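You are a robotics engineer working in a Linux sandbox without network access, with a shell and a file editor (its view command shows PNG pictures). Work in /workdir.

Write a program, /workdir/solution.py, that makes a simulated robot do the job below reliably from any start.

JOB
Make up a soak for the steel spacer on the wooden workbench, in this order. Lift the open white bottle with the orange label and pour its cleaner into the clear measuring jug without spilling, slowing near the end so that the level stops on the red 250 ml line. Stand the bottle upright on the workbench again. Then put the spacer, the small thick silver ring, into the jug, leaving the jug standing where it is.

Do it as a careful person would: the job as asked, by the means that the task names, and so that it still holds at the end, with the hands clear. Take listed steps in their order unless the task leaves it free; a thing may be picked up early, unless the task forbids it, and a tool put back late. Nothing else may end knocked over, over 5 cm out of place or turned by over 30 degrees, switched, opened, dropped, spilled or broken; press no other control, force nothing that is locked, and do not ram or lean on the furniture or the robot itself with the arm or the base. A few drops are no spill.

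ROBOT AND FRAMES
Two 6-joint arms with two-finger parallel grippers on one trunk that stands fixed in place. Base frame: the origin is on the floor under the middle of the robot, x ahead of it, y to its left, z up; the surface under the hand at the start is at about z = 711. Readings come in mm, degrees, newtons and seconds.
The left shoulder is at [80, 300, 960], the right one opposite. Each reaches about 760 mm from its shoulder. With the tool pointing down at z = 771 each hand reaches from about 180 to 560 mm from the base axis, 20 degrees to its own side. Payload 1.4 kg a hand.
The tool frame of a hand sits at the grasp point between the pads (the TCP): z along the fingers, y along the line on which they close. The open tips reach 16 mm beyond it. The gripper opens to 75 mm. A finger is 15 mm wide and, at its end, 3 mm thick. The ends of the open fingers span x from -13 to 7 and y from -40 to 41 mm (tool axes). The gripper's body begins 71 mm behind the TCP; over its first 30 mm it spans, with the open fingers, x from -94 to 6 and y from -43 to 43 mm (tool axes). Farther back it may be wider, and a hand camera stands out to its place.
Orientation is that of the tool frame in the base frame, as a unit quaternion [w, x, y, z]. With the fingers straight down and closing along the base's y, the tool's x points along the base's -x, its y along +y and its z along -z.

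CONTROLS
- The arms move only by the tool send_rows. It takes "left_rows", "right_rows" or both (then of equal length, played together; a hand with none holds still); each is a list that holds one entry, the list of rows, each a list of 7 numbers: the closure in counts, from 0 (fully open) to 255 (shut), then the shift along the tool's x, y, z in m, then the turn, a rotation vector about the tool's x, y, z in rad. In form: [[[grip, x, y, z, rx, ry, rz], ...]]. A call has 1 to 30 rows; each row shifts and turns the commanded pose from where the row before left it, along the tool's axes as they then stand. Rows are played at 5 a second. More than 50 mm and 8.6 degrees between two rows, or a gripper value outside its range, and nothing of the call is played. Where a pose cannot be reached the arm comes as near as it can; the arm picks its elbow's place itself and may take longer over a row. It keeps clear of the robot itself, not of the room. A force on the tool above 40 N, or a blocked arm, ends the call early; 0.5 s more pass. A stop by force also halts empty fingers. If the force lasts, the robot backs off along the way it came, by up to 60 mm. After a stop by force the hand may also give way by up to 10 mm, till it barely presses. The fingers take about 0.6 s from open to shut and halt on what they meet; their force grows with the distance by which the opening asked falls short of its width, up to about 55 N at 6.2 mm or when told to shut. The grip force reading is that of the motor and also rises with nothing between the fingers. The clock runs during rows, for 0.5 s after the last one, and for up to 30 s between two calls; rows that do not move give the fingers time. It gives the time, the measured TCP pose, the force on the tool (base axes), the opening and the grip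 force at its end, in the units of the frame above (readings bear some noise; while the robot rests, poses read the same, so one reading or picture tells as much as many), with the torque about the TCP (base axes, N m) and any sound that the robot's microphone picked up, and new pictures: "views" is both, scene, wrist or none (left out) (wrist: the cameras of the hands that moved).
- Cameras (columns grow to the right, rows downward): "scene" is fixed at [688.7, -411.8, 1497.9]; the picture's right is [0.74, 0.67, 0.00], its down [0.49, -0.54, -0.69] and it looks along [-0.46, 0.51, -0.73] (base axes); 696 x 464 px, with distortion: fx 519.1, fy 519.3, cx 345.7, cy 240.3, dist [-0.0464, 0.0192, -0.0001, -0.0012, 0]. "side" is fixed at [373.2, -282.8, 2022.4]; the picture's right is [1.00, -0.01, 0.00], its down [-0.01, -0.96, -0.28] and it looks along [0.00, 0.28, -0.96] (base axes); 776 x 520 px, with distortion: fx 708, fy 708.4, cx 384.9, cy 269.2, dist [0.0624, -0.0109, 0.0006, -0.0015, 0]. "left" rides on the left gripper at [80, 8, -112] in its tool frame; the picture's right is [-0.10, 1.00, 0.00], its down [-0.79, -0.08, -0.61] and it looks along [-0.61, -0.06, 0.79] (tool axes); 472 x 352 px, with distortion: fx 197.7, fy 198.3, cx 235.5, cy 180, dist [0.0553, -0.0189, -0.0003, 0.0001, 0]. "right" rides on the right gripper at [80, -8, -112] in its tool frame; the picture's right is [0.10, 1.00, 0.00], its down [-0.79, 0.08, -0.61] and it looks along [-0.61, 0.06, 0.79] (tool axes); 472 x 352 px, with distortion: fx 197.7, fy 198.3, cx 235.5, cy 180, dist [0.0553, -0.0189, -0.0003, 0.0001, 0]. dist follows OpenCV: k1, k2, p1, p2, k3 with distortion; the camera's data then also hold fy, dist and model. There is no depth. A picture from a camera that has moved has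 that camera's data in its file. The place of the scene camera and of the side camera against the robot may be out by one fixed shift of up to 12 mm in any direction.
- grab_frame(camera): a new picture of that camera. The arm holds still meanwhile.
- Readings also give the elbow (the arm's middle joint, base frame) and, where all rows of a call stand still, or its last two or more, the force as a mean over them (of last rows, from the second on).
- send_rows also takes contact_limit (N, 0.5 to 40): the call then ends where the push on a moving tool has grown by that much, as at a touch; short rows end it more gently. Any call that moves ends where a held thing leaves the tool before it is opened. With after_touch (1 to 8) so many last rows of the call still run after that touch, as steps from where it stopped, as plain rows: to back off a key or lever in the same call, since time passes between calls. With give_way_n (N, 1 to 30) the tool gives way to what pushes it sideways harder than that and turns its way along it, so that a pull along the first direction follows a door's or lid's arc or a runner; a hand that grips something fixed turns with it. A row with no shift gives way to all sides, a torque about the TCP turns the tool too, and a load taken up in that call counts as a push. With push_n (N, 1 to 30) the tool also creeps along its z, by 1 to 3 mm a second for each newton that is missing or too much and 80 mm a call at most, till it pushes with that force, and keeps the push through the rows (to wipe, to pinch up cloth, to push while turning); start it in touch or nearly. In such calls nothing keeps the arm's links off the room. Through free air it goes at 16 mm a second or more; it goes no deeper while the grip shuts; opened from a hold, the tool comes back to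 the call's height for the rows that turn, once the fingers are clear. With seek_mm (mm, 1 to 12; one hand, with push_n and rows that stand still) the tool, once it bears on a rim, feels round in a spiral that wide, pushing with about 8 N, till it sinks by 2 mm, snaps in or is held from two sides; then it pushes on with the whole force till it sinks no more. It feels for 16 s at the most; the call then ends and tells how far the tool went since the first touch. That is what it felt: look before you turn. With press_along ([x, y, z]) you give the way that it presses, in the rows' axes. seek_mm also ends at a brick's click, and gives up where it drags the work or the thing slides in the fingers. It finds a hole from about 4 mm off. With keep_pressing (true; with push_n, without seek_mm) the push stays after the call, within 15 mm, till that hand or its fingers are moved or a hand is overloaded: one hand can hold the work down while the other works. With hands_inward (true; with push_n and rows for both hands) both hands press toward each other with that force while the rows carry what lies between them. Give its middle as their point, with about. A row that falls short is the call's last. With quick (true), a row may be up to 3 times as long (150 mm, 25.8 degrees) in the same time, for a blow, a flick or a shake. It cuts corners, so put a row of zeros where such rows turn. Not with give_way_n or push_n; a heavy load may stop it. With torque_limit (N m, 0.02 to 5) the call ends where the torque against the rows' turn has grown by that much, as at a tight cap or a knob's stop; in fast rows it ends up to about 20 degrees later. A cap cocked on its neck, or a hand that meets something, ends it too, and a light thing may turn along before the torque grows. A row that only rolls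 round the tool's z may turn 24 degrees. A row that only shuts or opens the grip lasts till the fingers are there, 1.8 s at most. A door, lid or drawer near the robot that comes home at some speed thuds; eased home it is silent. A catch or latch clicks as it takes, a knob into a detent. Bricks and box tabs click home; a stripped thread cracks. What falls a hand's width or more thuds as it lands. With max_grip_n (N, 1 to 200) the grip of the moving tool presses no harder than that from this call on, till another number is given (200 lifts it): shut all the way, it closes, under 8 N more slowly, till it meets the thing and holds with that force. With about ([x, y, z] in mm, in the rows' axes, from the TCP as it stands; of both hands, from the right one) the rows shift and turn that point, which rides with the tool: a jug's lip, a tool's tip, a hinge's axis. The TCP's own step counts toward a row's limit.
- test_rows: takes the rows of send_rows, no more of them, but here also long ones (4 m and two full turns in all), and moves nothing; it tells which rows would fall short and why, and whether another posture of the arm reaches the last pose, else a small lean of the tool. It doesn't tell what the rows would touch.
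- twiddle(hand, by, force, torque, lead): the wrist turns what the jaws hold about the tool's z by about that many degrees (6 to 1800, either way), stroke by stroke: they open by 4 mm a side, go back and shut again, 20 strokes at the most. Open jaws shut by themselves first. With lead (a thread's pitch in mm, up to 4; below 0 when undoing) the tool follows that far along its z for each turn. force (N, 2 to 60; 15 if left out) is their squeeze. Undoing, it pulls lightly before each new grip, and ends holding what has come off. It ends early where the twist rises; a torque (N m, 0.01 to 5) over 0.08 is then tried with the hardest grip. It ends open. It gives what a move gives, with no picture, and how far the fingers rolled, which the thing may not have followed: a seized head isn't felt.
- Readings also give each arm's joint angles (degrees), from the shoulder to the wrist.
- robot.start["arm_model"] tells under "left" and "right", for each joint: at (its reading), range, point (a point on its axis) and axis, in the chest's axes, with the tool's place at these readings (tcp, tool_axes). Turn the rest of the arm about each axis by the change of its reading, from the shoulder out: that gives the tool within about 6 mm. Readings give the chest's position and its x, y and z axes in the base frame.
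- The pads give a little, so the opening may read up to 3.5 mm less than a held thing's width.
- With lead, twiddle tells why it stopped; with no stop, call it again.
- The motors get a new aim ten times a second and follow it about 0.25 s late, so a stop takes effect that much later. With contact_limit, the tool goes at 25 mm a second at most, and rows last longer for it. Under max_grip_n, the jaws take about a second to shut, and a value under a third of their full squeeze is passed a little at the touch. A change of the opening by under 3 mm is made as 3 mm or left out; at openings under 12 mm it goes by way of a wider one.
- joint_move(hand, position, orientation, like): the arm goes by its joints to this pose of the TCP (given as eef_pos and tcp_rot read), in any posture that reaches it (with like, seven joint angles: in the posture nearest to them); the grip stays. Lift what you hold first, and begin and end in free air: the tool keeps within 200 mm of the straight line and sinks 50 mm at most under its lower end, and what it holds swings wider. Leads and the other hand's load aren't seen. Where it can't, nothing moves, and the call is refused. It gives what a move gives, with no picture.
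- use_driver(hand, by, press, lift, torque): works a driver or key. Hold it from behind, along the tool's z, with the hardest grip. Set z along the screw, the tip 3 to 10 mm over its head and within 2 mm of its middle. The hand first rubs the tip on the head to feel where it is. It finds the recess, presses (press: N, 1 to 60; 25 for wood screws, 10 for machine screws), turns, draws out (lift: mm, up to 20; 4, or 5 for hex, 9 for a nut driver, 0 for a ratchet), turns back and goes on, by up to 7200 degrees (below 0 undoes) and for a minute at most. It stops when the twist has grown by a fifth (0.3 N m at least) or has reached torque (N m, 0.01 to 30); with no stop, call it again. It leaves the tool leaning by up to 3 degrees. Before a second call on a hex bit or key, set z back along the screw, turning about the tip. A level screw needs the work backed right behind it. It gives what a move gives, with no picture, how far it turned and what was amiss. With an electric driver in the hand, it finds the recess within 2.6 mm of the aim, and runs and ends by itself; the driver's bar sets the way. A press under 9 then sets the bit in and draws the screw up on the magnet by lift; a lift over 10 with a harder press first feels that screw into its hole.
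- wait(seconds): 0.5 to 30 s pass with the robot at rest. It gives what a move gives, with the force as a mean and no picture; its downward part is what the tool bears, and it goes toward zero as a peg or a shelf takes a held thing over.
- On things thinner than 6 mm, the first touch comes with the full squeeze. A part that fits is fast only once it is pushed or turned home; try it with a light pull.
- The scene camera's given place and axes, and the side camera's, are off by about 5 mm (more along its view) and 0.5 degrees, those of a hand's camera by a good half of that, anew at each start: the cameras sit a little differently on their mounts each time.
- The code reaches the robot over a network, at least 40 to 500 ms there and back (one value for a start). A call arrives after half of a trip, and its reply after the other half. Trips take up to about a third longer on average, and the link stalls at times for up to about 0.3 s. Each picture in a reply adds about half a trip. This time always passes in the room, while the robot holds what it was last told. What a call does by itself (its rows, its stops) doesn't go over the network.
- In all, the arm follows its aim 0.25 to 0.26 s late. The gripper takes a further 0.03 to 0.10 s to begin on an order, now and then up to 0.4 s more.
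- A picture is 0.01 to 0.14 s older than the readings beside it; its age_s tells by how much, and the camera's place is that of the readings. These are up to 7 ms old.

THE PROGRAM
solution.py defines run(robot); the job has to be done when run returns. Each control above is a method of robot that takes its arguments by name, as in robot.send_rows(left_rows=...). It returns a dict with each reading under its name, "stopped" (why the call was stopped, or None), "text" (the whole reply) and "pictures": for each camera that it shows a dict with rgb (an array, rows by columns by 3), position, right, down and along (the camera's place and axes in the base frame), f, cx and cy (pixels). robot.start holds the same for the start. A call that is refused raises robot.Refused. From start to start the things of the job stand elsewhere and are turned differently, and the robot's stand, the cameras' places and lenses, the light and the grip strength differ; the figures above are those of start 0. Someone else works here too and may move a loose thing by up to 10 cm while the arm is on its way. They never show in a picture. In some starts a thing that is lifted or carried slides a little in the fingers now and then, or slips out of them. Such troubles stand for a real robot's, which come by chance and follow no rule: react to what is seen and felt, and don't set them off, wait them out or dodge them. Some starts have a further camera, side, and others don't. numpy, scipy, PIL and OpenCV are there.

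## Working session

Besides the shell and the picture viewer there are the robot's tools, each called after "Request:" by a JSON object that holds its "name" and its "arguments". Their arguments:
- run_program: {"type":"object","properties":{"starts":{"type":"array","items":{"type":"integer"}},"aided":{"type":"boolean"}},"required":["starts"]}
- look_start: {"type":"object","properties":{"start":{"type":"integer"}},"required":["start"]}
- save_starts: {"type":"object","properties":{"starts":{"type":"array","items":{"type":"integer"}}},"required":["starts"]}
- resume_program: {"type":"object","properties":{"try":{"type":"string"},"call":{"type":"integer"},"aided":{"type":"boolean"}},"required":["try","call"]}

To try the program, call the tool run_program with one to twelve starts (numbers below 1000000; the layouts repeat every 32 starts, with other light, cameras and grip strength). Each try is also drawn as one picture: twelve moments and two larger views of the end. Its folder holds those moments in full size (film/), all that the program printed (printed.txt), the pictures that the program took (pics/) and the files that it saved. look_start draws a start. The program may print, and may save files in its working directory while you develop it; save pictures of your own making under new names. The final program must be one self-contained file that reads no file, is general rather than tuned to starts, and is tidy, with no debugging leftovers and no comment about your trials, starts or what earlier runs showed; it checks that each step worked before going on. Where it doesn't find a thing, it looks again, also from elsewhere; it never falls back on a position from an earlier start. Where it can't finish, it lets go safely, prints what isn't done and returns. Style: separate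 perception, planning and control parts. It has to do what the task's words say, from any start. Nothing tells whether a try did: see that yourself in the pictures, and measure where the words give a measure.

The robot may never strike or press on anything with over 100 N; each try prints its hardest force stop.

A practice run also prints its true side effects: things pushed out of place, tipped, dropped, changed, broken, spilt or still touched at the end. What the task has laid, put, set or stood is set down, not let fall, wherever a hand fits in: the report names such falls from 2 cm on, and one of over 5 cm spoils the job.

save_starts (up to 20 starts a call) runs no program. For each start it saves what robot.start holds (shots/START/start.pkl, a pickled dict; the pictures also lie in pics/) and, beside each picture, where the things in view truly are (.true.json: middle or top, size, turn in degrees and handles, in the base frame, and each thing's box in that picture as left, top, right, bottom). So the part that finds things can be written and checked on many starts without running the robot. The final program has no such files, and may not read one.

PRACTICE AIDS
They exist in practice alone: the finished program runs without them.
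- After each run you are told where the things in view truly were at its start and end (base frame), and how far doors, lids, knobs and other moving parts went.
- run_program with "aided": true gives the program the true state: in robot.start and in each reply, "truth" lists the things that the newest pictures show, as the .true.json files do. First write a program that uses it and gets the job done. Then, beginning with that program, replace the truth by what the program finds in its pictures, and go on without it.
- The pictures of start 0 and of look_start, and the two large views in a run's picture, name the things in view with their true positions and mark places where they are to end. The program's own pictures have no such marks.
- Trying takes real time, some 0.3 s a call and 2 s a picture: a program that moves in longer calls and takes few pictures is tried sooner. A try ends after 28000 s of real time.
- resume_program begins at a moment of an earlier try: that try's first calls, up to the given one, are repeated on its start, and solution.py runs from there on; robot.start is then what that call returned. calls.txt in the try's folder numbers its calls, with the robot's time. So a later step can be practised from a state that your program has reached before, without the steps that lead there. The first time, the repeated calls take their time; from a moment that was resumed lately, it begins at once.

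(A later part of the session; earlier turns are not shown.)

```bash
cd /workdir/dev; cat src/d_arm.py; cat src/a_geo.py; cat shim.py
```

```text
# ======================================================================================
# Control
# ======================================================================================

class Link:
    """The robot's controls, with the newest readings."""

    def __init__(self, robot):
        self.robot = robot
        self.readings, self.start_frames = robot.start, robot.start["pictures"]
        self.fixed_cameras = [name for name in ("side", "scene") if name in self.start_frames]

    def play(self, side, rows, **options):
        try:
            self.readings = self.robot.send_rows(**{side + "_rows": [rows]}, **options)
        except self.robot.Refused as refusal:
            raise Trouble(f"a move was refused ({refusal})")
        return self.readings["stopped"]

    def wait(self, seconds):
        self.readings = self.robot.wait(seconds=seconds)

    def frame(self, camera):
        return self.robot.grab_frame(camera=camera)["pictures"][camera]


class Arm:
    """One arm. Its joints are springs with friction, so the command has to lead the wanted pose."""
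    STIFFNESS = np.radians([80, 80, 80, 10, 10, 10])
    FRICTION = np.array([0.15, 0.5, 0.45, 0.3, 0.45, 0.4])
    TOLERANCE = np.array([0.1, 0.15, 0.15, 0.3, 0.3, 0.4])
    MOST_LEAD = np.array([1.5, 2.5, 2.5, 4.0, 4.0, 4.0])
    SHUT = 255

    def __init__(self, link, side):
        self.link, self.side, self.chain = link, side, Chain(side)
        self.goal = self.command = self.pose
        self.lead = np.zeros(6)
        self.weight, self.weight_at = 0.0, np.zeros(3)
        self.closure, self.way_out, self.rest = 0, None, look_pose(self.chain)
        self.command_known = True

    @property
    def pose(self):
        w, x, y, z = self.link.readings[self.side + "_tcp_rot"]
        pose = shift(*self.link.readings[self.side + "_eef_pos"])
        pose[:3, :3] = Rotation.from_quat([x, y, z, w]).as_matrix()
        return pose

    @property
    def opening(self):
        return self.link.readings[self.side + "_grip_width"]

    def sag(self, q):
        """Joint deflections under one newton of load."""
        point = apply(self.chain.frames(q)[-1], self.weight_at)
        return self.chain.weight_torques(q, point) / self.STIFFNESS

    def _command_for(self, goal, weight, lead):
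        q = self.chain.joints(goal)
        if np.isnan(q[0]):
            raise Trouble("a pose is out of reach")
        return self.chain.frames(q + lead - weight * self.sag(q))[-1]

    def _play(self, commands, **options):
        commands = [pose for a, b in zip([self.command] + commands, commands) for pose in steps_to(a, b, 45, 8)]
        for first in range(0, len(commands), 30):
            batch = commands[first:first + 30]
            steps = [untwist(inv(a) @ b) for a, b in zip([self.command] + batch, batch)]
            rows = [[self.closure, *map(float, np.r_[step[:3] / 1000, np.radians(step[3:])])] for step in steps]
            stopped = self.link.play(self.side, rows, **options)
            self.command = batch[-1]
            if stopped:
                self._start_afresh()
                raise Trouble(f"a move ended early ({stopped})")

    def _start_afresh(self):
        """A stop sets the command to where the arm stands, and a load then draws it down from there."""
        self.link.wait(0.5)
        self.goal, self.weight, self.lead = self.pose, self.weight * (self.opening > 10), np.zeros(6)
        self.command, self.command_known = self._command_for(self.goal, self.weight, self.lead), not self.weight

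    def move(self, *goals, speed=150.0, spin=30.0, weight=None, lead=None, **options):
        """Go straight through the goals; the borne weight and the lead change on the way."""
        path, change = [], 0 if weight is None else abs(weight - self.weight)
        for goal in goals:
            path += steps_to(path[-1] if path else self.goal, goal, speed / 5, spin / 5, least=1.25 * change)
        weights = np.linspace(self.weight, self.weight if weight is None else weight, len(path) + 1)[1:]
        leads = np.linspace(self.lead, np.zeros(6) if lead is None else lead, len(path) + 1)[1:]
        commands = [self._command_for(*step) for step in zip(path, weights, leads)]
        self.goal, self.weight, self.lead = path[-1], weights[-1], leads[-1]
        self._play(commands, **options)

    def _lead_toward(self, goal):
        """The lead that takes each joint from where it rests to the goal."""
        now = self.chain.joints(self.pose)
        way = self.chain.joints(goal) - now
        held = self.chain.joints(self.goal) + self.lead - now
        sign = np.sign(way)
        pulling = sign * np.maximum(sign * held, self.FRICTION)
        lead = np.where(abs(way) > self.TOLERANCE, pulling, held)
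        return np.nan_to_num(np.clip(lead, -self.MOST_LEAD, self.MOST_LEAD))

    def place(self, goal, speed=60.0, spin=15.0, rounds=3, within=1.5):
        """Go to a pose and work off what friction leaves of the way."""
        for _ in range(rounds):
            self.move(goal, speed=speed, spin=spin, lead=self._lead_toward(goal))
            mm, degrees = distance(self.pose, goal)
            if mm < within and degrees < 0.6 * within:
                break

    def travel(self, goal, height=SAFE_HEIGHT):
        """Go up, across at a safe height and down to the goal."""
        def over(pose):
            rises = np.arange(height - pose[2, 3], 10, -45.0)[::-1]
            return [reachable(self.chain, shift(z=up) @ pose, up) for up in rises]

        if max(distance(self.goal, goal)) > 1:
            self.move(*over(self.goal), *over(goal)[::-1], goal)

    def weigh(self):
        """Take the borne weight from how far the joints sag."""
        q = self.chain.joints(self.goal)
        sag = self.sag(q) / self.FRICTION
        left = np.nan_to_num(self.chain.joints(self.pose) - q - self.lead) / self.FRICTION
        self.move(self.goal, weight=float(np.clip(self.weight + sag @ left / (sag @ sag), 0, 12)))

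    def touch_down(self, most):
        """Sink in small steps until the bench bears what the hand holds."""
        for _ in range(int(most / 6)):
            height = self.pose[2, 3]
            self.move(shift(z=-6) @ self.goal, speed=20, lead=self.lead)
            note("down", height, self.pose[2, 3])
            if height - self.pose[2, 3] < 2.5:
                return
        raise Trouble("the bench was not met")

    def relax(self):
        """Take the strain out of the joints, so that nothing springs when the fingers open."""
        self.move(self.pose, weight=0.0, speed=30, spin=10)

    def grip(self, closure, force=200):
        self.closure = closure
        self._play([self.command] * 4, max_grip_n=force)

    def holds(self, widths=(4.0, OPEN)):
        return self.closure == self.SHUT and widths[0] < self.opening < widths[1]

    def withdraw(self, play=16):
        """Open by so many mm, leave by the way that the hand came and go up to rest."""
        if self.closure == self.SHUT:
            self.relax()
            self.grip(self.closure_for(self.opening + play))
        if self.way_out is not None:
            way_out, self.way_out = self.way_out, None
            self.place(self.goal @ way_out, speed=80, rounds=1)
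        self.closure = 0
        self.travel(self.rest)
        if not self.command_known:
            self.goal = self.command = self.pose
            self.command_known = True

    def closure_for(self, opening):
        return int(self.SHUT * max(1 - opening / OPEN, 0))
"""Pour 250 ml of cleaner into the jug, stand the bottle up again and put the spacer into the jug.

Lengths are in mm, angles in degrees and poses are 4 x 4 matrices in the robot's base frame.
The file has four parts: geometry, perception, planning and control.
"""
from collections import Counter, defaultdict
from copy import copy

import cv2
import numpy as np
from numpy.linalg import LinAlgError, inv, norm
from scipy.spatial.transform import Rotation


class Trouble(Exception):
    """A step could not be done."""


# ======================================================================================
# Geometry and arm kinematics
# ======================================================================================

def shift(x=0.0, y=0.0, z=0.0):
    pose = np.eye(4)
    pose[:3, 3] = x, y, z
    return pose


def turn(x=0.0, y=0.0, z=0.0):
    """Rotation by the rotation vector (x, y, z)."""
    pose = np.eye(4)
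    pose[:3, :3] = cv2.Rodrigues(np.radians([x, y, z]))[0]
    return pose


def shift_each(vectors):
    poses = np.tile(np.eye(4), (len(vectors), 1, 1))
    poses[:, :3, 3] = vectors
    return poses


def turn_each(vectors):
    poses = np.tile(np.eye(4), (len(vectors), 1, 1))
    poses[:, :3, :3] = Rotation.from_rotvec(vectors, degrees=True).as_matrix()
    return poses


def twist(v):
    return shift(*v[:3]) @ turn(*v[3:])


def untwist(pose):
    return np.r_[pose[:3, 3], np.degrees(Rotation.from_matrix(pose[:3, :3]).as_rotvec())]


def apply(pose, points):
    return points @ pose[:3, :3].T + pose[:3, 3]


def apply_each(poses, points):
    return points @ poses[:, :3, :3].swapaxes(1, 2) + poses[:, None, :3, 3]


def box(low, high):
    return np.array([[x, y, z] for x in (low[0], high[0]) for y in (low[1], high[1]) for z in (low[2], high[2])], float)


def unit(v):
    return v / (norm(v, axis=-1, keepdims=True) + 1e-9)


def heading(v):
    return float(np.degrees(np.arctan2(v[1], v[0])))


def wrap(angle, period=360.0):
    return (angle + period / 2) % period - period / 2


def tilt_of(pose):
    return float(np.degrees(np.arccos(np.clip(pose[2, 2], -1, 1))))


def tool_pose(position, azimuth, pitch):
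    """The fingers head along azimuth, point pitch below level and close along a level line."""
    return shift(*position) @ turn(z=azimuth) @ turn(y=pitch + 90)


def distance(a, b):
    """Shift and turn between two poses."""
    step = untwist(inv(a) @ b)
    return norm(step[:3]), norm(step[3:])


def steps_to(a, b, mm, degrees, least=1):
    """The poses after equal steps from a to b, none longer than so many mm and degrees."""
    way = untwist(inv(a) @ b)
    count = int(np.ceil(max(norm(way[:3]) / mm, norm(way[3:]) / degrees, least, 1)))
    return [a @ twist(way * (index + 1) / count) for index in range(count)]


class Chain:
    """Kinematics of one arm: base turn, three parallel hinges, wrist yaw and wrist roll."""
    UPPER, FORE, WRIST, HAND, HAND_OFFSET, SHOULDER_OFFSET, ELBOW_BEND = 264.0, 252.3, 74.0, 166.0, 44.3, 20.0, -13.76
    LOW = np.array([-140, -80, 10, -80, -80, -110])
    HIGH = np.array([140, 110, 168, 80, 80, 110])

    def __init__(self, side):
        self.base = np.array([60.0, 300.0 if side == "left" else -300.0, 960.0])

    def radial(self, point):
        return heading(np.asarray(point)[:2] - self.base[:2])

    def joints(self, pose):
        """Joint angles for a tool pose; NaN where it is out of reach."""
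        x_axis, z_axis = pose[:3, 0], pose[:3, 2]
        wrist = pose[:3, 3] - self.HAND * z_axis - self.HAND_OFFSET * x_axis - self.base
        swing = np.arctan2(wrist[1], wrist[0])
        out = np.array([np.cos(swing), np.sin(swing), 0])
        yaw = np.arcsin(np.clip(z_axis @ [-out[1], out[0], 0], -1, 1))
        slope = np.arctan2(z_axis @ out, z_axis[2]) % (2 * np.pi)
        r = np.hypot(*wrist[:2]) - self.SHOULDER_OFFSET - self.WRIST * np.sin(slope)
        z = wrist[2] - self.WRIST * np.cos(slope)
        cos_elbow = (r * r + z * z - self.UPPER ** 2 - self.FORE ** 2) / (2 * self.UPPER * self.FORE)
        if abs(cos_elbow) >= 1:
            return np.full(6, np.nan)
        bend = np.arccos(cos_elbow)
        shoulder = np.arctan2(r, z) - np.arctan2(self.FORE * np.sin(bend), self.UPPER + self.FORE * cos_elbow)
        elbow = bend - np.radians(self.ELBOW_BEND)
        unrolled = np.cos(slope) * out - [0, 0, np.sin(slope)]
        roll = np.arctan2(x_axis @ np.cross(z_axis, unrolled), x_axis @ unrolled)
        return np.degrees([swing, shoulder, elbow, slope - shoulder - elbow, yaw, roll])

    def frames(self, q):
        """The frame of each joint, and last that of the tool."""
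        steps = [shift(*self.base) @ turn(z=q[0]),
                 shift(x=self.SHOULDER_OFFSET) @ turn(y=q[1]),
                 shift(z=self.UPPER) @ turn(y=q[2] + self.ELBOW_BEND),
                 shift(z=self.FORE) @ turn(y=q[3] - self.ELBOW_BEND),
                 shift(z=self.WRIST) @ turn(x=-q[4]),
                 turn(z=q[5]),
                 shift(self.HAND_OFFSET, 0, self.HAND)]
        frames = steps[:1]
        for step in steps[1:]:
            frames.append(frames[-1] @ step)
        return frames

    def margin(self, pose):
        """How far the nearest joint stays from its limit."""
        q = self.joints(pose)
        return -99.0 if np.isnan(q[0]) else float(np.minimum(q - self.LOW, self.HIGH - q).min())

    @staticmethod
    def hand_blocks(opening):
        """The corners of blocks that hold the hand's body, its camera and its fingers, in the tool frame."""
        half = opening / 2
        fingers = [np.r_[box([-8, side * half, 16], [7, side * (half + 4), 0]),
                         box([-70, side * half, -55], [7, side * (half + 26), -55])] for side in (-1, 1)]
        return [box([-95, -45, -115], [8, 45, -68]), box([0, -22, -130], [98, 22, -95])] + fingers

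    def blocks(self, pose, opening):
        """The corners of blocks that hold the whole arm."""
        frames = self.frames(self.joints(pose))
        links = [apply(frames[i], box([-48, -42, -40], [48, 42, length + 35]))
                 for i, length in ((1, self.UPPER), (2, self.FORE), (3, self.WRIST), (4, 30))]
        return links + [apply(pose, corners) for corners in self.hand_blocks(opening)]

    def weight_torques(self, q, point):
        """Joint torques (N m) from a weight of one newton that hangs at a point."""
        axes = [(0, 0, 1), (0, 1, 0), (0, 1, 0), (0, 1, 0), (-1, 0, 0), (0, 0, 1)]
        return np.array([(f[:3, :3] @ a) @ np.cross(point - f[:3, 3], [0, 0, -1e-3])
                         for f, a in zip(self.frames(q), axes)])

# ---- dev shim ----
import pickle, traceback, time
np.set_printoptions(precision=1,suppress=True,linewidth=200)
class Rec:
    def __init__(s,r): s.r=r;s.start=r.start;s.Refused=r.Refused;s.log=[('start',{},s.strip(r.start))];s.truth={}; s.upd(r.start)
    def upd(s,rep):
        for t in rep.get('truth') or []: s.truth[t['name']]=t
    def strip(s,rep): return {k:v for k,v in rep.items() if k not in('pictures','arm_model')}
    def __getattr__(s,n):
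        def f(**kw):
            rep=getattr(s.r,n)(**kw);s.log.append((n,kw,s.strip(rep)));s.upd(rep);return rep
        return f
REC=[None];NOTES=[]
def note(*a): NOTES.append((len(REC[0].log)-1,)+a)
_run=run
NOSIDE=False
def run(robot):
    if NOSIDE: robot.start['pictures'].pop('side',None)
    r=REC[0]=Rec(robot)
    try: _run(r)
    except Exception: traceback.print_exc()
    pickle.dump((r.log,NOTES),open('log.pkl','wb'))
```

```bash
cd /workdir/dev; cat src/c_plan.py; cat dry.py
```

```text
# ======================================================================================
# Planning
# ======================================================================================

OPEN = 75.0
SAFE_HEIGHT = BENCH + 300
BODY_GRIP = tool_pose([-4, 0, 128], 0, 28)
NECK_HEIGHT = 228.0
SPACER_OPENING = 62.0


def hand_points(opening):
    """Points all over the hand, in the tool frame."""
    return np.concatenate([np.linspace(block[:, None], block[None], 5).reshape(-1, 3)
                           for block in Chain.hand_blocks(opening)])


def clearance(points, thing, radius, height):
    """How far points stay from an upright cylinder round a thing."""
    out = norm(points[:, :2] - thing[:2, 3], axis=1) - radius
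    up = points[:, 2] - BENCH - height
    return float(np.where((out > 0) & (up > 0), np.hypot(out, up), np.maximum(out, up)).min())


def jug_clearance(points, jug):
    """The clearance from the jug, where its handle counts for less since it is on one side only."""
    return min(clearance(points, jug, 62, JUG.TOP), 20 + 0.5 * clearance(points, jug, JUG.HANDLE_REACH, 135))


def reachable(chain, pose, leeway):
    """The tool pose, with its heading and pitch changed within the leeway by as little as the joints ask."""
    def changed(swing, pitch):
        return shift(*pose[:3, 3]) @ turn(z=swing) @ shift(*-pose[:3, 3]) @ pose @ turn(y=pitch)

    outward = np.clip(wrap(chain.radial(pose[:3, 3]) - heading(pose[:, 2])), -leeway / 2, leeway / 2)
    changes = [(swing, pitch) for swing in np.linspace(0, outward, 1 + int(abs(outward) / 8))
               for pitch in np.arange(-2 * int(leeway / 4), leeway / 8, 2.0)]
    best = pose
    for change in sorted(changes, key=norm):
        if chain.margin(best) >= 0:
            break
        best = max(best, changed(*change), key=chain.margin)
    return best


def look_pose(chain, index=0):
    """Poses high over the bench that each give another view of it; the last is beside it."""
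    x, y, azimuth = ((310, 420, 25), (340, 190, 45), (430, 330, 55), (330, 300, -10), (200, 440, -10))[index]
    side = np.sign(chain.base[1])
    return reachable(chain, tool_pose([x, side * y, SAFE_HEIGHT + 10], -side * azimuth, 62), 100)


def plan_rest(chain, pictures):
    """Where a free hand waits: over the bench, unless the arm would hide it from a fixed camera there."""
    bench = np.mgrid[350:560:30, -300:360:30, BENCH:BENCH + 150:70].reshape(3, -1).T
    over, beside = look_pose(chain), look_pose(chain, -1)
    hidden = [sum(picture.hidden_share(bench, chain.blocks(pose, OPEN)) for picture in pictures)
              for pose in (over, beside)]
    return beside if hidden[1] < hidden[0] - 0.1 else over


def body_approach():
    """The tool poses on the way to the bottle's flat sides, in the bottle's frame."""
    return [shift(-back, 0, up) @ BODY_GRIP for back, up in ((85, 140), (85, 35), (65, 10), (40, 0), (0, 0))]


def plan_bottle_grip(chain, bottle, jug):
    """The bottle's pose with x heading away from the hand, and by how much it first has to be turned."""
    def facing(azimuth):
        return shift(*bottle[:3, 3]) @ turn(z=azimuth)

    def room(azimuth):
        poses = [facing(azimuth) @ pose for pose in body_approach()[1:] + [shift(z=70) @ BODY_GRIP]]
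        gap = min(jug_clearance(apply(pose, hand_points(OPEN)), jug) for pose in poses[::2])
        return min(min(chain.margin(pose) for pose in poses), gap - 25, 25)

    azimuths = chain.radial(bottle[:3, 3]) + np.arange(15, 70, 4)
    rooms = [room(azimuth) for azimuth in azimuths]
    best = azimuths[np.argmax(np.convolve(rooms, [1, 2, 1], "same"))]
    as_it_stands = best + wrap(heading(bottle[:, 0]) - best, 180)
    will_do = as_it_stands > 5 and room(as_it_stands) >= min(4, max(rooms) - 7)
    return facing(as_it_stands), 0.0 if will_do else best - as_it_stands


def plan_neck_approach(chain, bottle, angle):
    """The tool poses on the way to a grip by which the bottle can be turned by this angle, in its frame."""
    neck = bottle[:3, 3] + [0, 0, NECK_HEIGHT]

    def room(azimuth, pitch):
        return min(chain.margin(tool_pose(neck + [0, 0, up], azimuth + a, pitch)) for a in (0, angle) for up in (0, 60))

    options = [(chain.radial(neck) - angle / 2 + off, pitch) for pitch in (55, 48, 40) for off in (0, -10, 10)]
    grip = inv(bottle) @ tool_pose(neck, *max(options, key=lambda option: min(room(*option), 8)))
    return [shift(z=up) @ grip @ shift(z=-back) for back, up in ((70, 25), (35, 0), (0, 0))]


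def plan_watch(chain, jug):
    """The tool poses on the way to where a hand camera sees the jug's side, in the jug's frame."""
    def poses(azimuth):
        return [turn(z=azimuth) @ tool_pose([-145, 0, up], 0, 28) for up in (225, 100)]

    def value(azimuth):
        return min(*(chain.margin(jug @ pose) for pose in poses(azimuth)), 8) - 0.1 * abs(azimuth + 75)

    return poses(max(range(-110, 11, 5), key=value))


def plan_neck_turn(bottle, grip, angle):
    """The tool poses that turn the bottle and ease it a little away from the bench's front edge."""
    return [shift(8 * share) @ bottle @ turn(z=angle * share) @ grip for share in np.linspace(0, 1, 7)[1:]]


def plan_stand(stand, home, jug):
    """How to put the bottle down: where it first stood, unless the jug has come too near."""
    away = home - jug[:3, 3]
    return shift(*home - stand[:3, 3] + max(135 - norm(away), 0) * unit(away)) @ stand


class PourPath:
    """The bottle's poses from over its stand to over the jug, and as it tips there.

    It tips toward a heading near EASIEST, since the wrist bears the more of its weight the farther it turns left.
    """
    SKEW, AIM_TILT, MOST_TILT, EASIEST = 50.0, 42.0, 105.0, 90.0
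    LIP = shift(16.5 * np.cos(np.radians(SKEW)), 16.5 * np.sin(np.radians(SKEW)), BOTTLE.TOP)
    GAP, OVER_CLUTTER, OVER_JUG = 24.0, BENCH + 76, BENCH + JUG.TOP + 20

    def __init__(self, chain, stand, jug):
        self.stand, self.jug = stand, jug
        self.points = np.r_[BOTTLE.hull(), apply(BODY_GRIP, hand_points(60))]

        def value(direction):
            self.direction = direction
            room = min(chain.margin(self.at(tilt) @ BODY_GRIP) for tilt in (10, 25, 42, 60, 80, 95, self.MOST_TILT))
            return min(room, 12) - 0.1 * abs(direction - self.EASIEST)

        self.direction = max(range(60, 151, 5), key=value)

    def at(self, tilt, lowest=OVER_CLUTTER):
        """The bottle's pose at a tilt: as low as its clearance from the jug and the things on the bench allows."""
        share = min(tilt / self.AIM_TILT, 1.0)
        first = self.jug[:3, 3] - (self.stand @ self.LIP)[:3, 3]
        bearing = self.direction + (1 - share) * wrap(heading(first) - self.direction)
        back = (1 - share) * norm(first[:2]) + share * np.interp(tilt, [self.AIM_TILT, 65], [22, 10])
        skew = share * self.SKEW + (1 - share) * wrap(self.direction - heading(self.stand[:, 0]))
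        pose = (shift(*self.jug[:2, 3]) @ turn(z=bearing) @ shift(-back) @ turn(z=self.direction - bearing)
                @ turn(y=tilt) @ turn(z=-skew) @ inv(self.LIP))
        points = apply(pose, self.points)
        out = norm(points[:, :2] - self.jug[:2, 3], axis=1)
        floor = BENCH + self.GAP + np.maximum(JUG.TOP - 3 * np.maximum(out - 80, 0), 133 - 3 * np.maximum(out - 110, 0))
        return shift(z=(np.maximum(floor, lowest) - points[:, 2]).max()) @ pose

    def between(self, start, end, lowest=OVER_CLUTTER):
        return [self.at(tilt, lowest) for tilt in np.linspace(start, end, 2 + int(abs(end - start) / 6))[1:]]


class Dosing:
    """Chooses tilt steps from the readings of the volume, so that the flow slows as the level nears the line.

    At each tilt, YIELDS tells the ml that one more degree lets out and HEADS by how much it raises the flow's root.
    """
    TARGET, SLACK = 250.0, 7.0
    FASTEST, SLOWEST, AFTERFLOW = 13.0, 2.5, 0.5
    TILTS = [45, 60, 70, 78, 85, 92, 100, 110]
    YIELDS = [3, 6, 11, 20, 30, 28, 18, 8]
    HEADS = [0.3, 0.5, 0.7, 0.9, 1.0, 1.0, 0.8, 0.6]

    def __init__(self):
        self.times, self.volumes = [], []
        self.highest = self.flowed_at = None
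        self.leap = 1.0

    def record(self, time, tilt, volume):
        self.times, self.volumes = self.times[-2:] + [time], self.volumes[-2:] + [volume]
        if self.highest is None:
            self.highest = volume
        if volume > self.highest + 3:
            self.highest, self.flowed_at, self.leap = volume, tilt, 1.0

    def restart(self):
        """Begin a new go; after each that stays dry, the next may tip much farther."""
        self.times, self.volumes, self.highest = [], [], None
        self.flowed_at, self.leap = self.flowed_at + self.leap, 2 * self.leap

    @property
    def flow(self):
        return max(np.polyfit(self.times, self.volumes, 1)[0], 0.0) if len(self.times) > 1 else 0.0

    @property
    def period(self):
        return float(np.clip(np.diff(self.times).mean(), 0.8, 2.5)) if len(self.times) > 1 else 1.0

    @property
    def enough(self):
        """Whether tipping back now leaves the level nearest to the line."""
        coming = self.flow * (self.AFTERFLOW + self.period / 2)
        return self.volumes[-1] + coming >= self.TARGET - (0 if self.flow > 1 else 4)

    def stalled(self, tilt):
        """Whether the stream has broken off and stays off: tipping on would let it loose in a gush."""
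        return self.flowed_at is not None and tilt > self.flowed_at + 2.2

    def step(self, tilt):
        """Make up for what runs out, and bring the flow to what suits the rest."""
        flow, rest = self.flow, self.TARGET - self.volumes[-1] - self.period * self.flow
        wanted = np.clip(self.SLOWEST + rest / 7, self.SLOWEST, self.FASTEST)
        upkeep = min(wanted, flow) * self.period / np.interp(tilt, self.TILTS, self.YIELDS)
        gain = 0.3 if self.flowed_at else 0.35
        change = gain * (np.sqrt(wanted) - np.sqrt(flow)) / np.interp(tilt, self.TILTS, self.HEADS)
        too_fast = flow > 2 * wanted + 3
        return float(np.clip(2 * change, -6, 0) if too_fast else np.clip(upkeep + change, 0, 3))


def plan_spacer_approach(chain, spacer, jug, bottle):
    """The tool poses on the way to a grip on the spacer that keeps the hand and the joints clear, in its frame."""
    points = hand_points(SPACER_OPENING)

    def pose(option):
        return tool_pose(spacer[:3, 3] + [0, 0, 20], chain.radial(spacer[:3, 3]) + option[0], option[1])

    def value(option):
        joints = min(chain.margin(shift(z=up) @ pose(option)) for up in (0, 110))
        hand = apply(pose(option), points)
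        room = min(jug_clearance(hand, jug), clearance(hand, bottle, 50, 250))
        return min(room, 40) + 3 * min(joints, 3) - 0.05 * abs(option[0]) - 0.2 * abs(option[1] - 70)

    grip = pose(max(((azimuth, pitch) for azimuth in range(-80, 81, 10) for pitch in (70, 62, 54, 46)), key=value))
    return [inv(spacer) @ shift(z=up) @ grip for up in (110, 55, 22, 0)]


def plan_release(chain, jug):
    """The tool poses on the way into the jug, as deep as the hand stays off the rim, in the jug's frame."""
    def poses(pitch):
        facing = shift(*jug[:3, 3]) @ turn(z=chain.radial(jug[:3, 3]))
        return [facing @ tool_pose([3, 0, height], 0, pitch) for height in (214, 180, 123)]

    pitch = max((64, 60, 56, 52, 48), key=lambda pitch: min(*map(chain.margin, poses(pitch)), 5))
    return [inv(jug) @ pose for pose in poses(pitch)]
"""kinematic dry run of the job with perfect perception"""
from data import *
import random
G=mod('a_geo','b_see','c_plan','d_arm','e_job');globals().update(G)
def quat(T):
    x,y,z,w=Rotation.from_matrix(T[:3,:3]).as_quat();return [w,x,y,z]
class World: pass
class FakeLink:
    def __init__(s,robot):
        s.W=robot;s.fixed_cameras=[];s.start_frames={};s.T={'left':tool_pose([398,300,884],0,90),'right':tool_pose([398,-300,884],0,90)};s.o={'left':75.,'right':75.};s.t=0;s.upd()
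    def upd(s):
        s.readings={'clock':s.t,'pictures':{'left':0,'right':0}}
        for k in s.T: s.readings.update({k+'_eef_pos':s.T[k][:3,3],k+'_tcp_rot':quat(s.T[k]),k+'_grip_width':s.o[k]})
    def play(s,side,rows,**kw):
        W=s.W
        for r in rows:
            assert norm(r[1:4])<0.05 and np.degrees(norm(r[4:]))<8.6,r
            s.T[side]=T=s.T[side]@twist(np.r_[np.array(r[1:4])*1000,np.degrees(r[4:])]);s.t+=.2
            if r[0]==255 and side not in W.held:
                name='spacer' if side=='left' else 'bottle';W.held[side]=(name,inv(T)@W.P[name]);s.o[side]=33. if side=='left' else (59. if T[2,3]<BENCH+180 else 35.)
            elif r[0]<255:
                s.o[side]=75*(1-r[0]/255)
                if side in W.held:
                    name,_=W.held.pop(side);W.P[name]=shift(*W.P[name][:2,3],BENCH)@turn(z=heading(W.P[name][:,0]))
            if side in W.held: W.P[W.held[side][0]]=T@W.held[side][1]
            ch=Chain(side);m=ch.margin(T);key=W.phase
            W.rec('m',key,m)
            if m>-90:
                B=ch.blocks(T,s.o[side]);hp=apply(T,hand_points(s.o[side]));lp=np.concatenate([np.linspace(b[:,None],b[None],4).reshape(-1,3) for b in B[:4]])
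                if not(side=='left' and key=='add_spacer' and norm(T[:2,3]-W.P['jug'][:2,3])<12): W.rec('jug',key,min(clearance(p,W.P['jug'],62,145) for p in(hp,lp)))
                if side=='left': W.rec('bot',key,min(clearance(p,W.P['bottle'],45,250) for p in(hp,lp)) if 'right' not in W.held or tilt_of(W.P['bottle'])<3 else 99)
                W.rec('bench',key,lp[:,2].min()-BENCH)
                o='left' if side=='right' else 'right';op=np.r_[apply(s.T[o],hand_points(75))[::7],np.concatenate(Chain(o).blocks(s.T[o],75)[:4])]
                me=np.r_[hp[::7],lp[::5]]
                if side in W.held and side=='right': me=np.r_[me,apply(W.P['bottle'],BOTTLE.hull()[::11])]
                W.rec('arms',key,norm(op[:,None]-me[None],axis=-1).min())
        s.upd()
    def wait(s,t): pass
class FakeEyes:
    def search_again(s,shape): pass
    def __init__(s,link,arms): s.W=link.W
    def calibrate_hands(s): pass
    def align_fixed(s,*a): pass
    def overview(s): return []
    def picture(s,c): return None
    def find(s,shape,*a): return s.W.P[shape.NAME].copy()
    def confirm(s,shape): return []
    def close_look(s,arm,shape,guess,*a): return guess
G['Link']=FakeLink;G['Eyes']=FakeEyes;G['Gauge']=lambda *a:None
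HeldBottle.observe=lambda s:s.in_hand
Arm.sag=lambda s,q:np.zeros(6);Arm.weigh=lambda s:None;Arm._lead_toward=lambda s,g:np.zeros(6)
Arm.touch_down=lambda s,most:s.move(shift(z=-10)@s.goal)
def fill(s,g): s.held.tip(97);s.held.tip(83);return 250
Job.fill=fill
class ST:
    def __init__(s,*a): pass
    def in_jug(s,*a): return True
G['SpacerTrail']=ST
_=lambda s,p:norm(s.link.W.P['spacer'][:2,3]-s.link.W.P['jug'][:2,3])<30
G['print']=lambda *a:None
def trial(P):
    W=World();W.P={k:v.copy() for k,v in P.items()};W.P['jug']=shift(*P['jug'][:3,3]);W.held={};R={}
    def rec(k,ph,v):
        if v<R.get(k,(1e9,))[0]: R[k]=(v,ph)
    W.rec=rec;J=Job(W)
    for n in('take_bottle','watch_jug','put_bottle_down','take_spacer'):
        def wrapf(f,n):
            def g(*a):
                old,W.phase=W.phase,n;r=f(*a);W.phase=old;return r
            return g
        setattr(J,n,wrapf(getattr(J,n),n))
    try:
        for st in(J.get_ready,J.pour_cleaner,J.stand_bottle,J.add_spacer): W.phase=st.__name__;st()
    except Trouble as t: R['fail']=(0,W.phase+' '+str(t))
    return R
def layout(seed):
    P=poses(truth(seed%32));rng=np.random.default_rng(seed)
    if seed>=32:
        for _ in range(100):
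            Q=dict(P);k=rng.choice(list(P));a=rng.uniform(0,6.3);r=rng.uniform(30,100)
            Q[k]=shift(r*np.cos(a),r*np.sin(a))@P[k]@turn(z=rng.uniform(-180,180))
            D=lambda a,b:norm((Q[a]-Q[b])[:2,3])
            if D('jug','bottle')>135 and D('jug','spacer')>100 and 320<Q[k][0,3]<(600 if k=='spacer' else 540): return Q,k
    return P,'-'
if __name__=='__main__':
    for seed in range(int(sys.argv[1]),int(sys.argv[2])):
        P,k=layout(seed);R=trial(P)
        lim=dict(m=-3,jug=12,bot=20,bench=10,arms=25,fail=1)
        bad={a:'%.0f %s'%b for a,b in R.items() if b[0]<lim[a]}
        if bad: print(seed,k,{a:P[a][:2,3].astype(int).tolist() for a in P},bad,flush=True)
```

```bash
cd /workdir/dev; sed -n 1,400p src/b_see.py
```

```text
# ======================================================================================
# Perception
# ======================================================================================

BENCH = 711.0
RED, GREEN, BLUE, WARM, GREY, WHITE, ORANGE, CLEAR = range(8)


def ramp(value, low, high):
    return np.clip((value - low) / (high - low), 0, 1)


def level_off(value, half):
    value = np.maximum(value, 0)
    return value / (value + half)


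def without_specks(mask):
    return cv2.morphologyEx(mask.astype(np.uint8), cv2.MORPH_OPEN, np.ones((2, 2))) > 0


def colour_step(a, b):
    step = a[..., :3] - b[..., :3]
    return np.sqrt((step * step).sum(-1)) - 0.025


def light_step(a, b):
    return (a[..., GREEN] - b[..., GREEN]) / (a[..., GREEN] + b[..., GREEN] + 0.3)


def coolness(a):
    return ramp(a[..., WARM], 0.22, 0.08)


def wetness(a):
    """The liquid is blue from above and dull brown through the jug's wall, which mirrors the wood."""
    return ramp(a[..., WARM] + 0.5 * np.minimum(a[..., RED], 0.8), 0.72, 0.55)


def woodiness(a):
    return ramp(abs(a[..., WARM] - 0.5), 0.3, 0.2) * ramp(a[..., GREEN], 0.25, 0.4)


# Each kind of edge: its contrast from the inner and outer colour, and how well these colours suit it.
EDGE_KINDS = {
    "white": (lambda i, o: level_off(colour_step(i, o), 0.12),
              lambda i, o: np.maximum(i[..., WHITE], i[..., ORANGE] * (1 - o[..., WHITE]))),
    "label": (lambda i, o: level_off(i[..., WARM] - o[..., WARM], 0.2),
              lambda i, o: o[..., WHITE] * (0.3 + 0.7 * i[..., ORANGE])),
    "hole": (lambda i, o: level_off(light_step(o, i), 0.08), lambda i, o: o[..., WHITE] * (1 - i[..., ORANGE])),
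    "grey": (lambda i, o: level_off(colour_step(i, o), 0.12), lambda i, o: i[..., GREY]),
    "face": (lambda i, o: level_off(i[..., BLUE] - o[..., BLUE], 0.12), lambda i, o: i[..., WHITE]),
    "shade": (lambda i, o: level_off(light_step(o, i), 0.08), lambda i, o: 1 - o[..., GREY]),
    "tread": (lambda i, o: level_off(o[..., WARM] - i[..., WARM], 0.1),
              lambda i, o: ramp(i[..., WARM], 0.45, 0.3) * woodiness(o)),
    "glass": (lambda i, o: level_off(o[..., WARM] - i[..., WARM], 0.04),
              lambda i, o: ramp(i[..., WARM], 0.15, 0.25) * (1 - o[..., ORANGE])),
    "dark": (lambda i, o: level_off(o[..., GREEN] - i[..., GREEN], 0.15),
             lambda i, o: ramp(light_step(o, i), 0.1, 0.3)),
    "pool": (lambda i, o: level_off(o[..., RED] - i[..., RED], 0.1), lambda i, o: coolness(i) * (1 - coolness(o))),
    "wet": (lambda i, o: level_off(o[..., RED] - i[..., RED], 0.1), lambda i, o: wetness(i) * (1 - wetness(o))),
    "waterline": (lambda i, o: level_off(o[..., RED] - i[..., RED], 0.06),
                  lambda i, o: ramp(i[..., WARM], 0.0, -0.15) * coolness(o)),
}


class Picture:
    """A camera picture with its lens model and colour maps that are balanced on the bench's wood."""
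    WOOD = np.array([1.0, 0.81, 0.58])

    def __init__(self, data, fixed):
        self.fixed = fixed
        u, _, vt = np.linalg.svd(np.stack([data["right"], data["down"], data["along"]], 1))
        self.pose = shift(*data["position"])
        self.pose[:3, :3] = u @ vt
        self.focal = np.array([data["f"], data.get("fy", data["f"])])
        self.centre = np.array([data["cx"], data["cy"]])
        self.distortion = np.array(data.get("dist", np.zeros(5)))
        self.rgb = np.asarray(data["rgb"])
        self.size = np.array(self.rgb.shape[1::-1])
        self.maps = self._colour_maps()

    def _colour_maps(self):
        rgb = cv2.GaussianBlur(self.rgb.astype(np.float32), (0, 0), 0.6)
        sample = rgb[::4, ::4].reshape(-1, 3) + 1
        logs = np.log(sample)
        warm, tint = logs[:, 0] - logs[:, 2], logs[:, 0] - logs[:, 1]
        wood = sample[(warm > 0.5) & (warm < 1.25) & (tint > 0.2 * warm) & (tint < 0.55 * warm) & (sample[:, 0] > 60)]
        rgb *= self.WOOD / (np.median(wood, 0) if len(wood) > 100 else 180 * self.WOOD)
        warm = np.log((rgb[..., RED] + 0.06) / (rgb[..., BLUE] + 0.06))
        grey = ramp(abs(warm - 0.03), 0.42, 0.24)
        white = grey * ramp(rgb[..., GREEN], 0.25, 0.45)
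        clear = np.pad(np.ones(np.array(warm.shape) - 4, np.float32), 2)
        return np.dstack([rgb, warm, grey, white, ramp(warm, 0.65, 0.9), clear]).astype(np.float32)

    def project(self, points):
        """Pixels of points that are given in the camera's frame."""
        depth = np.maximum(points[..., 2], 5)
        x, y = np.clip(points[..., 0] / depth, -2, 2), np.clip(points[..., 1] / depth, -2, 2)
        k1, k2, p1, p2, k3 = self.distortion
        r = np.minimum(x * x + y * y, 2.6)
        gain = 1 + r * (k1 + r * (k2 + r * k3))
        return np.stack([x * gain + 2 * p1 * x * y + p2 * (r + 2 * x * x),
                         y * gain + 2 * p2 * x * y + p1 * (r + 2 * y * y)], -1) * self.focal + self.centre

    def nearest(self, pixels):
        column, row = np.moveaxis(np.clip(pixels + 0.5, 0, self.size - 1).astype(np.int32), -1, 0)
        return self.maps[row, column]

    def between(self, pixels):
        pixels = pixels.astype(np.float32)
        return cv2.remap(self.maps, pixels, None, cv2.INTER_LINEAR, borderMode=cv2.BORDER_REPLICATE)

    def patch(self, points, margin=0):
        """The pixels within the outline of these points (base frame)."""
        points, covered = apply(inv(self.pose), points), np.zeros(self.maps.shape[:2], np.uint8)
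        if points[:, 2].min() > 20:
            corners = cv2.convexHull(self.project(points).round().astype(np.int32))
            cv2.polylines(cv2.fillConvexPoly(covered, corners, 1), [corners], True, 1, max(2 * margin, 1))
        return covered > 0

    def hide(self, points):
        """Mark a part of the robot, given by points."""
        self.maps[self.patch(points, margin=2), CLEAR] = 0

    def hidden_share(self, points, blocks):
        """The share of these points that blocks in front of them would hide."""
        covered = np.any([self.patch(block) for block in blocks], 0)
        column, row = np.clip(self.project(apply(inv(self.pose), points)), 0, self.size - 1).astype(int).T
        return float(covered[row, column].mean())

    def news(self, earlier, points):
        """A copy that shows bare wood where nothing has changed since an earlier picture, except round the points."""
        change = cv2.blur(abs(self.maps - earlier.maps)[..., [GREEN, WARM]].sum(-1), (3, 3))
        kept = (cv2.dilate(change, np.ones((13, 13))) > 0.25) | self.patch(points, margin=6)
        picture = copy(self)
        picture.maps = np.where(kept[..., None], self.maps, np.r_[self.WOOD, 0.5, 0, 0, 0, 1].astype(np.float32))
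        return picture

    def outline(self, edges, seen):
        """Pixels and outward normals of edges whose frame lies at `seen` in the camera's frame."""
        points = apply(seen, edges.points)
        pixels = self.project(points)
        along = unit(self.project(points + 0.2 * edges.tangents @ seen[:3, :3].T) - pixels)
        normals = along[:, ::-1] * [1, -1]
        outward = self.project(points + 0.2 * edges.outward @ seen[:3, :3].T) - pixels
        return pixels, normals * np.sign((normals * outward).sum(-1, keepdims=True))

    def find_edges(self, edges, seen, reach):
        """Search along each normal; gives the found pixels, normals, strengths and which are in view."""
        pixels, normals = self.outline(edges, seen)
        steps = np.arange(-reach - 2.5, reach + 2.6, 0.5)
        colours = self.between(pixels[:, None] + normals[:, None] * steps[:, None])
        steps = steps[5:-5]
        contrast, suits = np.zeros((2, len(pixels), len(steps)))
        for kind, rows in edges.kinds():
            c = colours[rows]
            contrast[rows] = EDGE_KINDS[kind][0](c[:, 3:-7], c[:, 7:-3])
            suits[rows] = EDGE_KINDS[kind][1](c[:, :-10], c[:, 10:])
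        clear = (colours[:, :-10, CLEAR] > 0.9) & (colours[:, 10:, CLEAR] > 0.9)
        left, middle, right = contrast[:, :-2], contrast[:, 1:-1], contrast[:, 2:]
        strength = middle * (suits * clear)[:, 1:-1] * (middle >= left) * (middle >= right)
        best = np.arange(len(pixels)), (strength * np.exp(-(steps[1:-1] / reach) ** 2)).argmax(1)
        fine = 0.25 * (left - right)[best] / np.minimum((left - 2 * middle + right)[best], -1e-6)
        found = pixels + normals * (steps[1:-1][best[1]] + np.clip(fine, -0.25, 0.25))[:, None]
        return found, normals, strength[best], clear[:, len(steps) // 2]


class Edges:
    """Points on a thing's visible edges, each with a tangent, an outward direction and a kind."""

    def __init__(self, *parts):
        self.points, self.tangents, self.outward = (
            np.concatenate([np.broadcast_to(part[i], part[0].shape) for part in parts]).astype(float) for i in range(3))
        self.kind = np.concatenate([np.broadcast_to(part[3], len(part[0])) for part in parts])

    def moved(self, pose):
        turned = (vectors @ pose[:3, :3].T for vectors in (self.tangents, self.outward))
        return Edges((apply(pose, self.points), *turned, self.kind))

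    def kinds(self):
        return [(kind, self.kind == kind) for kind in np.unique(self.kind)]


class Loft:
    """An upright body, given by the half axes a and b of its rounded sections at heights z."""
    ROUND = True

    def __init__(self, z, a, b=None, squareness=2.0):
        self.z, self.a, self.b = np.array(z, float), a, a if b is None else b
        self.squareness = np.broadcast_to(squareness, len(z))

    def variants(self):
        """The looks that the thing may have in one and the same pose."""
        return [self]

    def section(self, z):
        return [np.interp(z, self.z, values) for values in (self.a, self.b, self.squareness)]

    def surface(self, z, angle):
        z, angle = np.broadcast_arrays(z, np.radians(angle))
        a, b, power = self.section(z)
        cos, sin = np.cos(angle), np.sin(angle)
        radius = (abs(cos) ** power + abs(sin) ** power) ** (-1 / power)
        return np.stack([a * radius * cos, b * radius * sin, z], -1)

    def hull(self, top=None):
        """Points all over the side, up to a height."""
        heights = np.linspace(self.z[0], top or self.z[-1], 30)
        return self.surface(heights[:, None], np.arange(0, 360, 15)).reshape(-1, 3)

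    def directions(self, z, angle):
        """Unit vectors round the body, up along it and out of it."""
        around = unit(self.surface(z, angle + 1) - self.surface(z, angle - 1))
        up = unit(self.surface(z + 1, angle) - self.surface(z - 1, angle))
        return around, up, unit(np.cross(around, up))

    def covers(self, points, eye):
        """Whether the line of sight through each point passes through the body."""
        span = max(self.z[-1], 2 * max(self.a))
        line = points[:, None] + unit(points - eye)[:, None] * (span * np.linspace(-1, 1, 41) ** 3)[:, None]
        a, b, power = self.section(line[..., 2])
        inside = abs(line[..., 0] / a) ** power + abs(line[..., 1] / b) ** power < 1
        return (inside & (line[..., 2] > self.z[0]) & (line[..., 2] < self.z[-1])).any(1)

    def flanks(self, eye, kind, step):
        """Where the side turns away from the eye."""
        heights = np.arange(self.z[0] + step / 2, self.z[-1], step)
        z, angle = np.meshgrid(heights, np.linspace(0, 360, 49), indexing="ij")
        facing = ((self.surface(z, angle) - eye) * self.directions(z, angle)[2]).sum(-1)
        grid, crossings = np.stack([z, angle], -1), []
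        for a, b in ((np.s_[:, :-1], np.s_[:, 1:]), (np.s_[:-1], np.s_[1:])):
            change = facing[a] * facing[b] < 0
            share = facing[a][change] / (facing[a] - facing[b])[change]
            crossings.append(grid[a][change] + share[:, None] * (grid[b] - grid[a])[change])
        z, angle = np.concatenate(crossings).T
        points, out = self.surface(z, angle), self.directions(z, angle)[2]
        free = ~self.covers(points + 1.5 * out, eye)
        return points[free], unit(np.cross(out, points - eye))[free], out[free], kind

    def ring(self, eye, z, kind, count, inner_kind=None):
        """A section's edge: of `kind` where it is the outline, else of `inner_kind` or left out."""
        angle = np.arange(count) * 360 / count
        points, around = self.surface(z, angle), self.directions(z, angle)[0]
        out = unit(np.cross(around, points - eye))
        middle = [0, 0, self.z.mean() if inner_kind is None else z]
        out *= np.sign((out * (points - middle)).sum(-1, keepdims=True))
        kinds = np.where(self.covers(points + 1.5 * out, eye), inner_kind or "", kind)
        keep = kinds != ""
        return points[keep], around[keep], out[keep], kinds[keep]


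class Bottle(Loft):
    """The bottle: x is its long axis, and its front label faces either way along y."""
    NAME, TOP, ROUND = "bottle", 233.5, False
    least_match = 0.2

    def __init__(self, front=-90):
        self.labels = ((front, 58.4, 22.5, 145), (-front, 51.6, 24, 127))
        super().__init__([0, 3, 8, 20, 154, 164, 174, 184, 194, 204, 214, 222, 228, self.TOP],
                         [46.5, 48.5, 50, 50, 50, 48.3, 43.6, 37.6, 31.6, 25.4, 19.3, 16.8, 16.5, 16.5],
                         [27.5, 29.8, 31, 31, 31, 30.2, 27.5, 24, 22.9, 22.3, 19, 16.9, 16.5, 16.5],
                         [2.55] * 6 + [2.5, 2.42, 2.32, 2.23, 2.13, 2.06, 2, 2])

    def variants(self):
        return [Bottle(-90), Bottle(90)]

    def shoulder_height(self, thinner):
        """The height at which it is so many mm thinner than between its flat sides."""
        return float(np.interp(-(max(self.b) - thinner / 2), -np.array(self.b[4:]), self.z[4:]))

    def edges(self, eye, detail=1.0):
        parts = [self.flanks(eye, "white", 4 / detail), self.ring(eye, 0, "white", int(36 * detail))]
        if eye[2] > self.TOP + 10:
            parts.append(self.ring(eye, self.TOP, "grey", int(36 * detail), "hole"))
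        else:
            parts.append(self.ring(eye, self.TOP, "white", int(36 * detail)))
        across, upward = np.linspace(-0.9, 0.9, int(12 * detail)), np.linspace(0.03, 0.97, int(20 * detail))
        for middle, half, low, high in self.labels:
            for sign in (-1, 1):
                for z, angle, level in ((high if sign > 0 else low, middle + half * across, True),
                                        (low + (high - low) * upward, middle + half * sign, False)):
                    points = self.surface(z, angle)
                    around, up, out = self.directions(z, angle)
                    shown = (out * unit(eye - points)).sum(-1) > 0.35
                    tangent, outward = (around, up) if level else (up, around)
                    parts.append((points[shown], tangent[shown], sign * outward[shown], "label"))
        return Edges(*parts)

    def label_match(self, picture, pose):
        """How clearly orange gives way to white just where the labels' tops should be."""
        seen, steps, in_view = inv(picture.pose) @ pose, 0.8, 4.0
        for middle, half, _, high in self.labels:
            angle = middle + half * np.linspace(-0.97, 0.97, 30)
            sight = unit(inv(seen)[:3, 3] - self.surface(high, angle))
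            angle = angle[(self.directions(high, angle)[2] * sight).sum(-1) > 0.15]
            under, over = (picture.nearest(picture.project(apply(seen, self.surface(high + np.c_[rises], angle))))
                           for rises in ([-2, -4, -6], [4, 6, 8]))
            clear = under[..., CLEAR] * over[..., CLEAR]
            steps += (clear * over[..., WHITE] * level_off(under[..., WARM] - over[..., WARM], 0.2)).sum()
            in_view += clear.sum()
        return steps / in_view

    def patches(self, eye):
        near = heading(eye) + np.array([-45, 0, 45])
        core = Loft([0, 160, 205], [28, 28, 21])
        return [(core.surface(np.arange(40, 190, 20.0)[:, None], near).reshape(-1, 3),
                 lambda c: ramp(np.maximum(c[..., WHITE], c[..., ORANGE]).mean(1), 0.3, 0.8)),
                (core.surface(0, np.arange(0, 360, 30)) * 2.5, lambda c: ramp(woodiness(c).mean(1), 0.1, 0.35))]


class Pool(Loft):
    """The liquid in the jug, up to a level above the bench."""
    FLOOR, RADIUS, FLARE = 4.0, 48.0, 0.078

    def __init__(self, level):
        self.level = level
        super().__init__([self.FLOOR, level], [self.RADIUS, self.RADIUS + self.FLARE * (level - self.FLOOR)])

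    def outline(self, eye, detail, kind="pool"):
        return [self.flanks(eye, kind, min(2.0 / detail, (self.level - self.FLOOR) / 2)),
                self.ring(eye, self.FLOOR, kind, int(120 * detail)), self.ring(eye, self.level, kind, int(80 * detail))]

    def waterline(self, eye, detail):
        near = heading(eye) + np.linspace(-65, 65, int(50 * detail))
        return self.surface(self.level, near), self.directions(self.level, near)[0], [0, 0, 1], "waterline"

    def edges(self, eye, detail=1.0):
        return Edges(*self.outline(eye, detail), self.waterline(eye, detail))

    @property
    def volume(self):
        low, high = self.a
        return np.pi * (self.level - self.FLOOR) * (low * low + low * high + high * high) / 3000


class Surface(Pool):
    """The top of a pool alone."""

    def outline(self, eye, detail, kind="pool"):
        return [self.ring(eye, self.level, kind, int(80 * detail))]


class Jug(Loft):
    """The jug without its handle: empty, with a puddle of so many ml or with a pool in it."""
    NAME, TOP, HANDLE_REACH = "jug", 145.0, 101.0

    def __init__(self, pool=None, puddle=0.0):
        self.pool, self.puddle, self.least_match = pool, puddle, 0.15 if pool else 0.08
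        super().__init__([0, self.TOP], [47.5, 59.5])

    def edges(self, eye, detail=1.0):
        count = int(60 * detail)
        foot = self.pool.outline(eye, detail / 2, "wet") if self.pool else [self.ring(eye, 1, "glass", count, "glass")]
        return Edges(self.flanks(eye, "glass", 5 / detail), self.ring(eye, self.TOP, "glass", count), *foot)

    def patches(self, eye):
        def bare_floor(c):
            return np.max([ramp(abs(c[..., WARM] - 0.33), 0.2, 0.1) * ramp(c[..., GREEN], 0.3, 0.45),
                           0.7 * ramp(c[..., BLUE], 0.85, 1.0), ramp(c[..., WARM], 0.3, 0.2) * (self.puddle > 2)], 0)

        angle = np.arange(0, 360, 30)
        middle = self.surface(self.pool.level / 2 if self.pool else 3, angle) * [0.6, 0.6, 1]
        return [(middle, lambda c: (wetness(c) if self.pool else bare_floor(c)).mean(1)),
                (self.surface(0, angle) * 1.3, lambda c: ramp(c[..., WARM], 0.15, 0.3).mean(1))]


class Spacer(Loft):
    NAME, TOP = "spacer", 18.0
    BORE = Loft([0, TOP], [6.5, 6.5])
    least_match = 0.25

    def __init__(self):
        super().__init__([0, self.TOP], [17, 17])

    def edges(self, eye, detail=1.0):
        parts = [self.ring(eye, self.TOP, "face", int(40 * detail), "face"),
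                 self.BORE.ring(eye, self.TOP, "hole", int(20 * detail), "hole")]
        if norm(eye[:2]) > 0.35 * eye[2]:
            parts += [self.flanks(eye, "shade", 5 / detail), self.ring(eye, 0, "shade", int(24 * detail))]
        return Edges(*parts)

    def patches(self, eye):
        angle = np.arange(0, 360, 30)
        return [(self.surface(0, angle) * 1.9, lambda c: ramp(woodiness(c).mean(1), 0.1, 0.8)),
                (self.surface(self.TOP, angle) * [0.7, 0.7, 1], lambda c: c[..., WHITE].mean(1))]


class RolledSpacer(Spacer):
    """The spacer on its rim, with its bore along x. Its faces then mirror the wood: the tread and the bore show."""
    ROUND = False
    ROLLED = shift(z=17) @ turn(y=90) @ shift(z=-Spacer.TOP / 2)
    least_match = 0.15

    def edges(self, eye, detail=1.0):
        eye = apply(inv(self.ROLLED), eye)
        angle = heading(eye) + np.arange(-80, 81, 8 / detail)
        rims = [(self.surface(z, angle), self.directions(z, angle)[0], [0, 0, out], "tread")
                for z, out in ((0, -1), (self.TOP, 1))]
```

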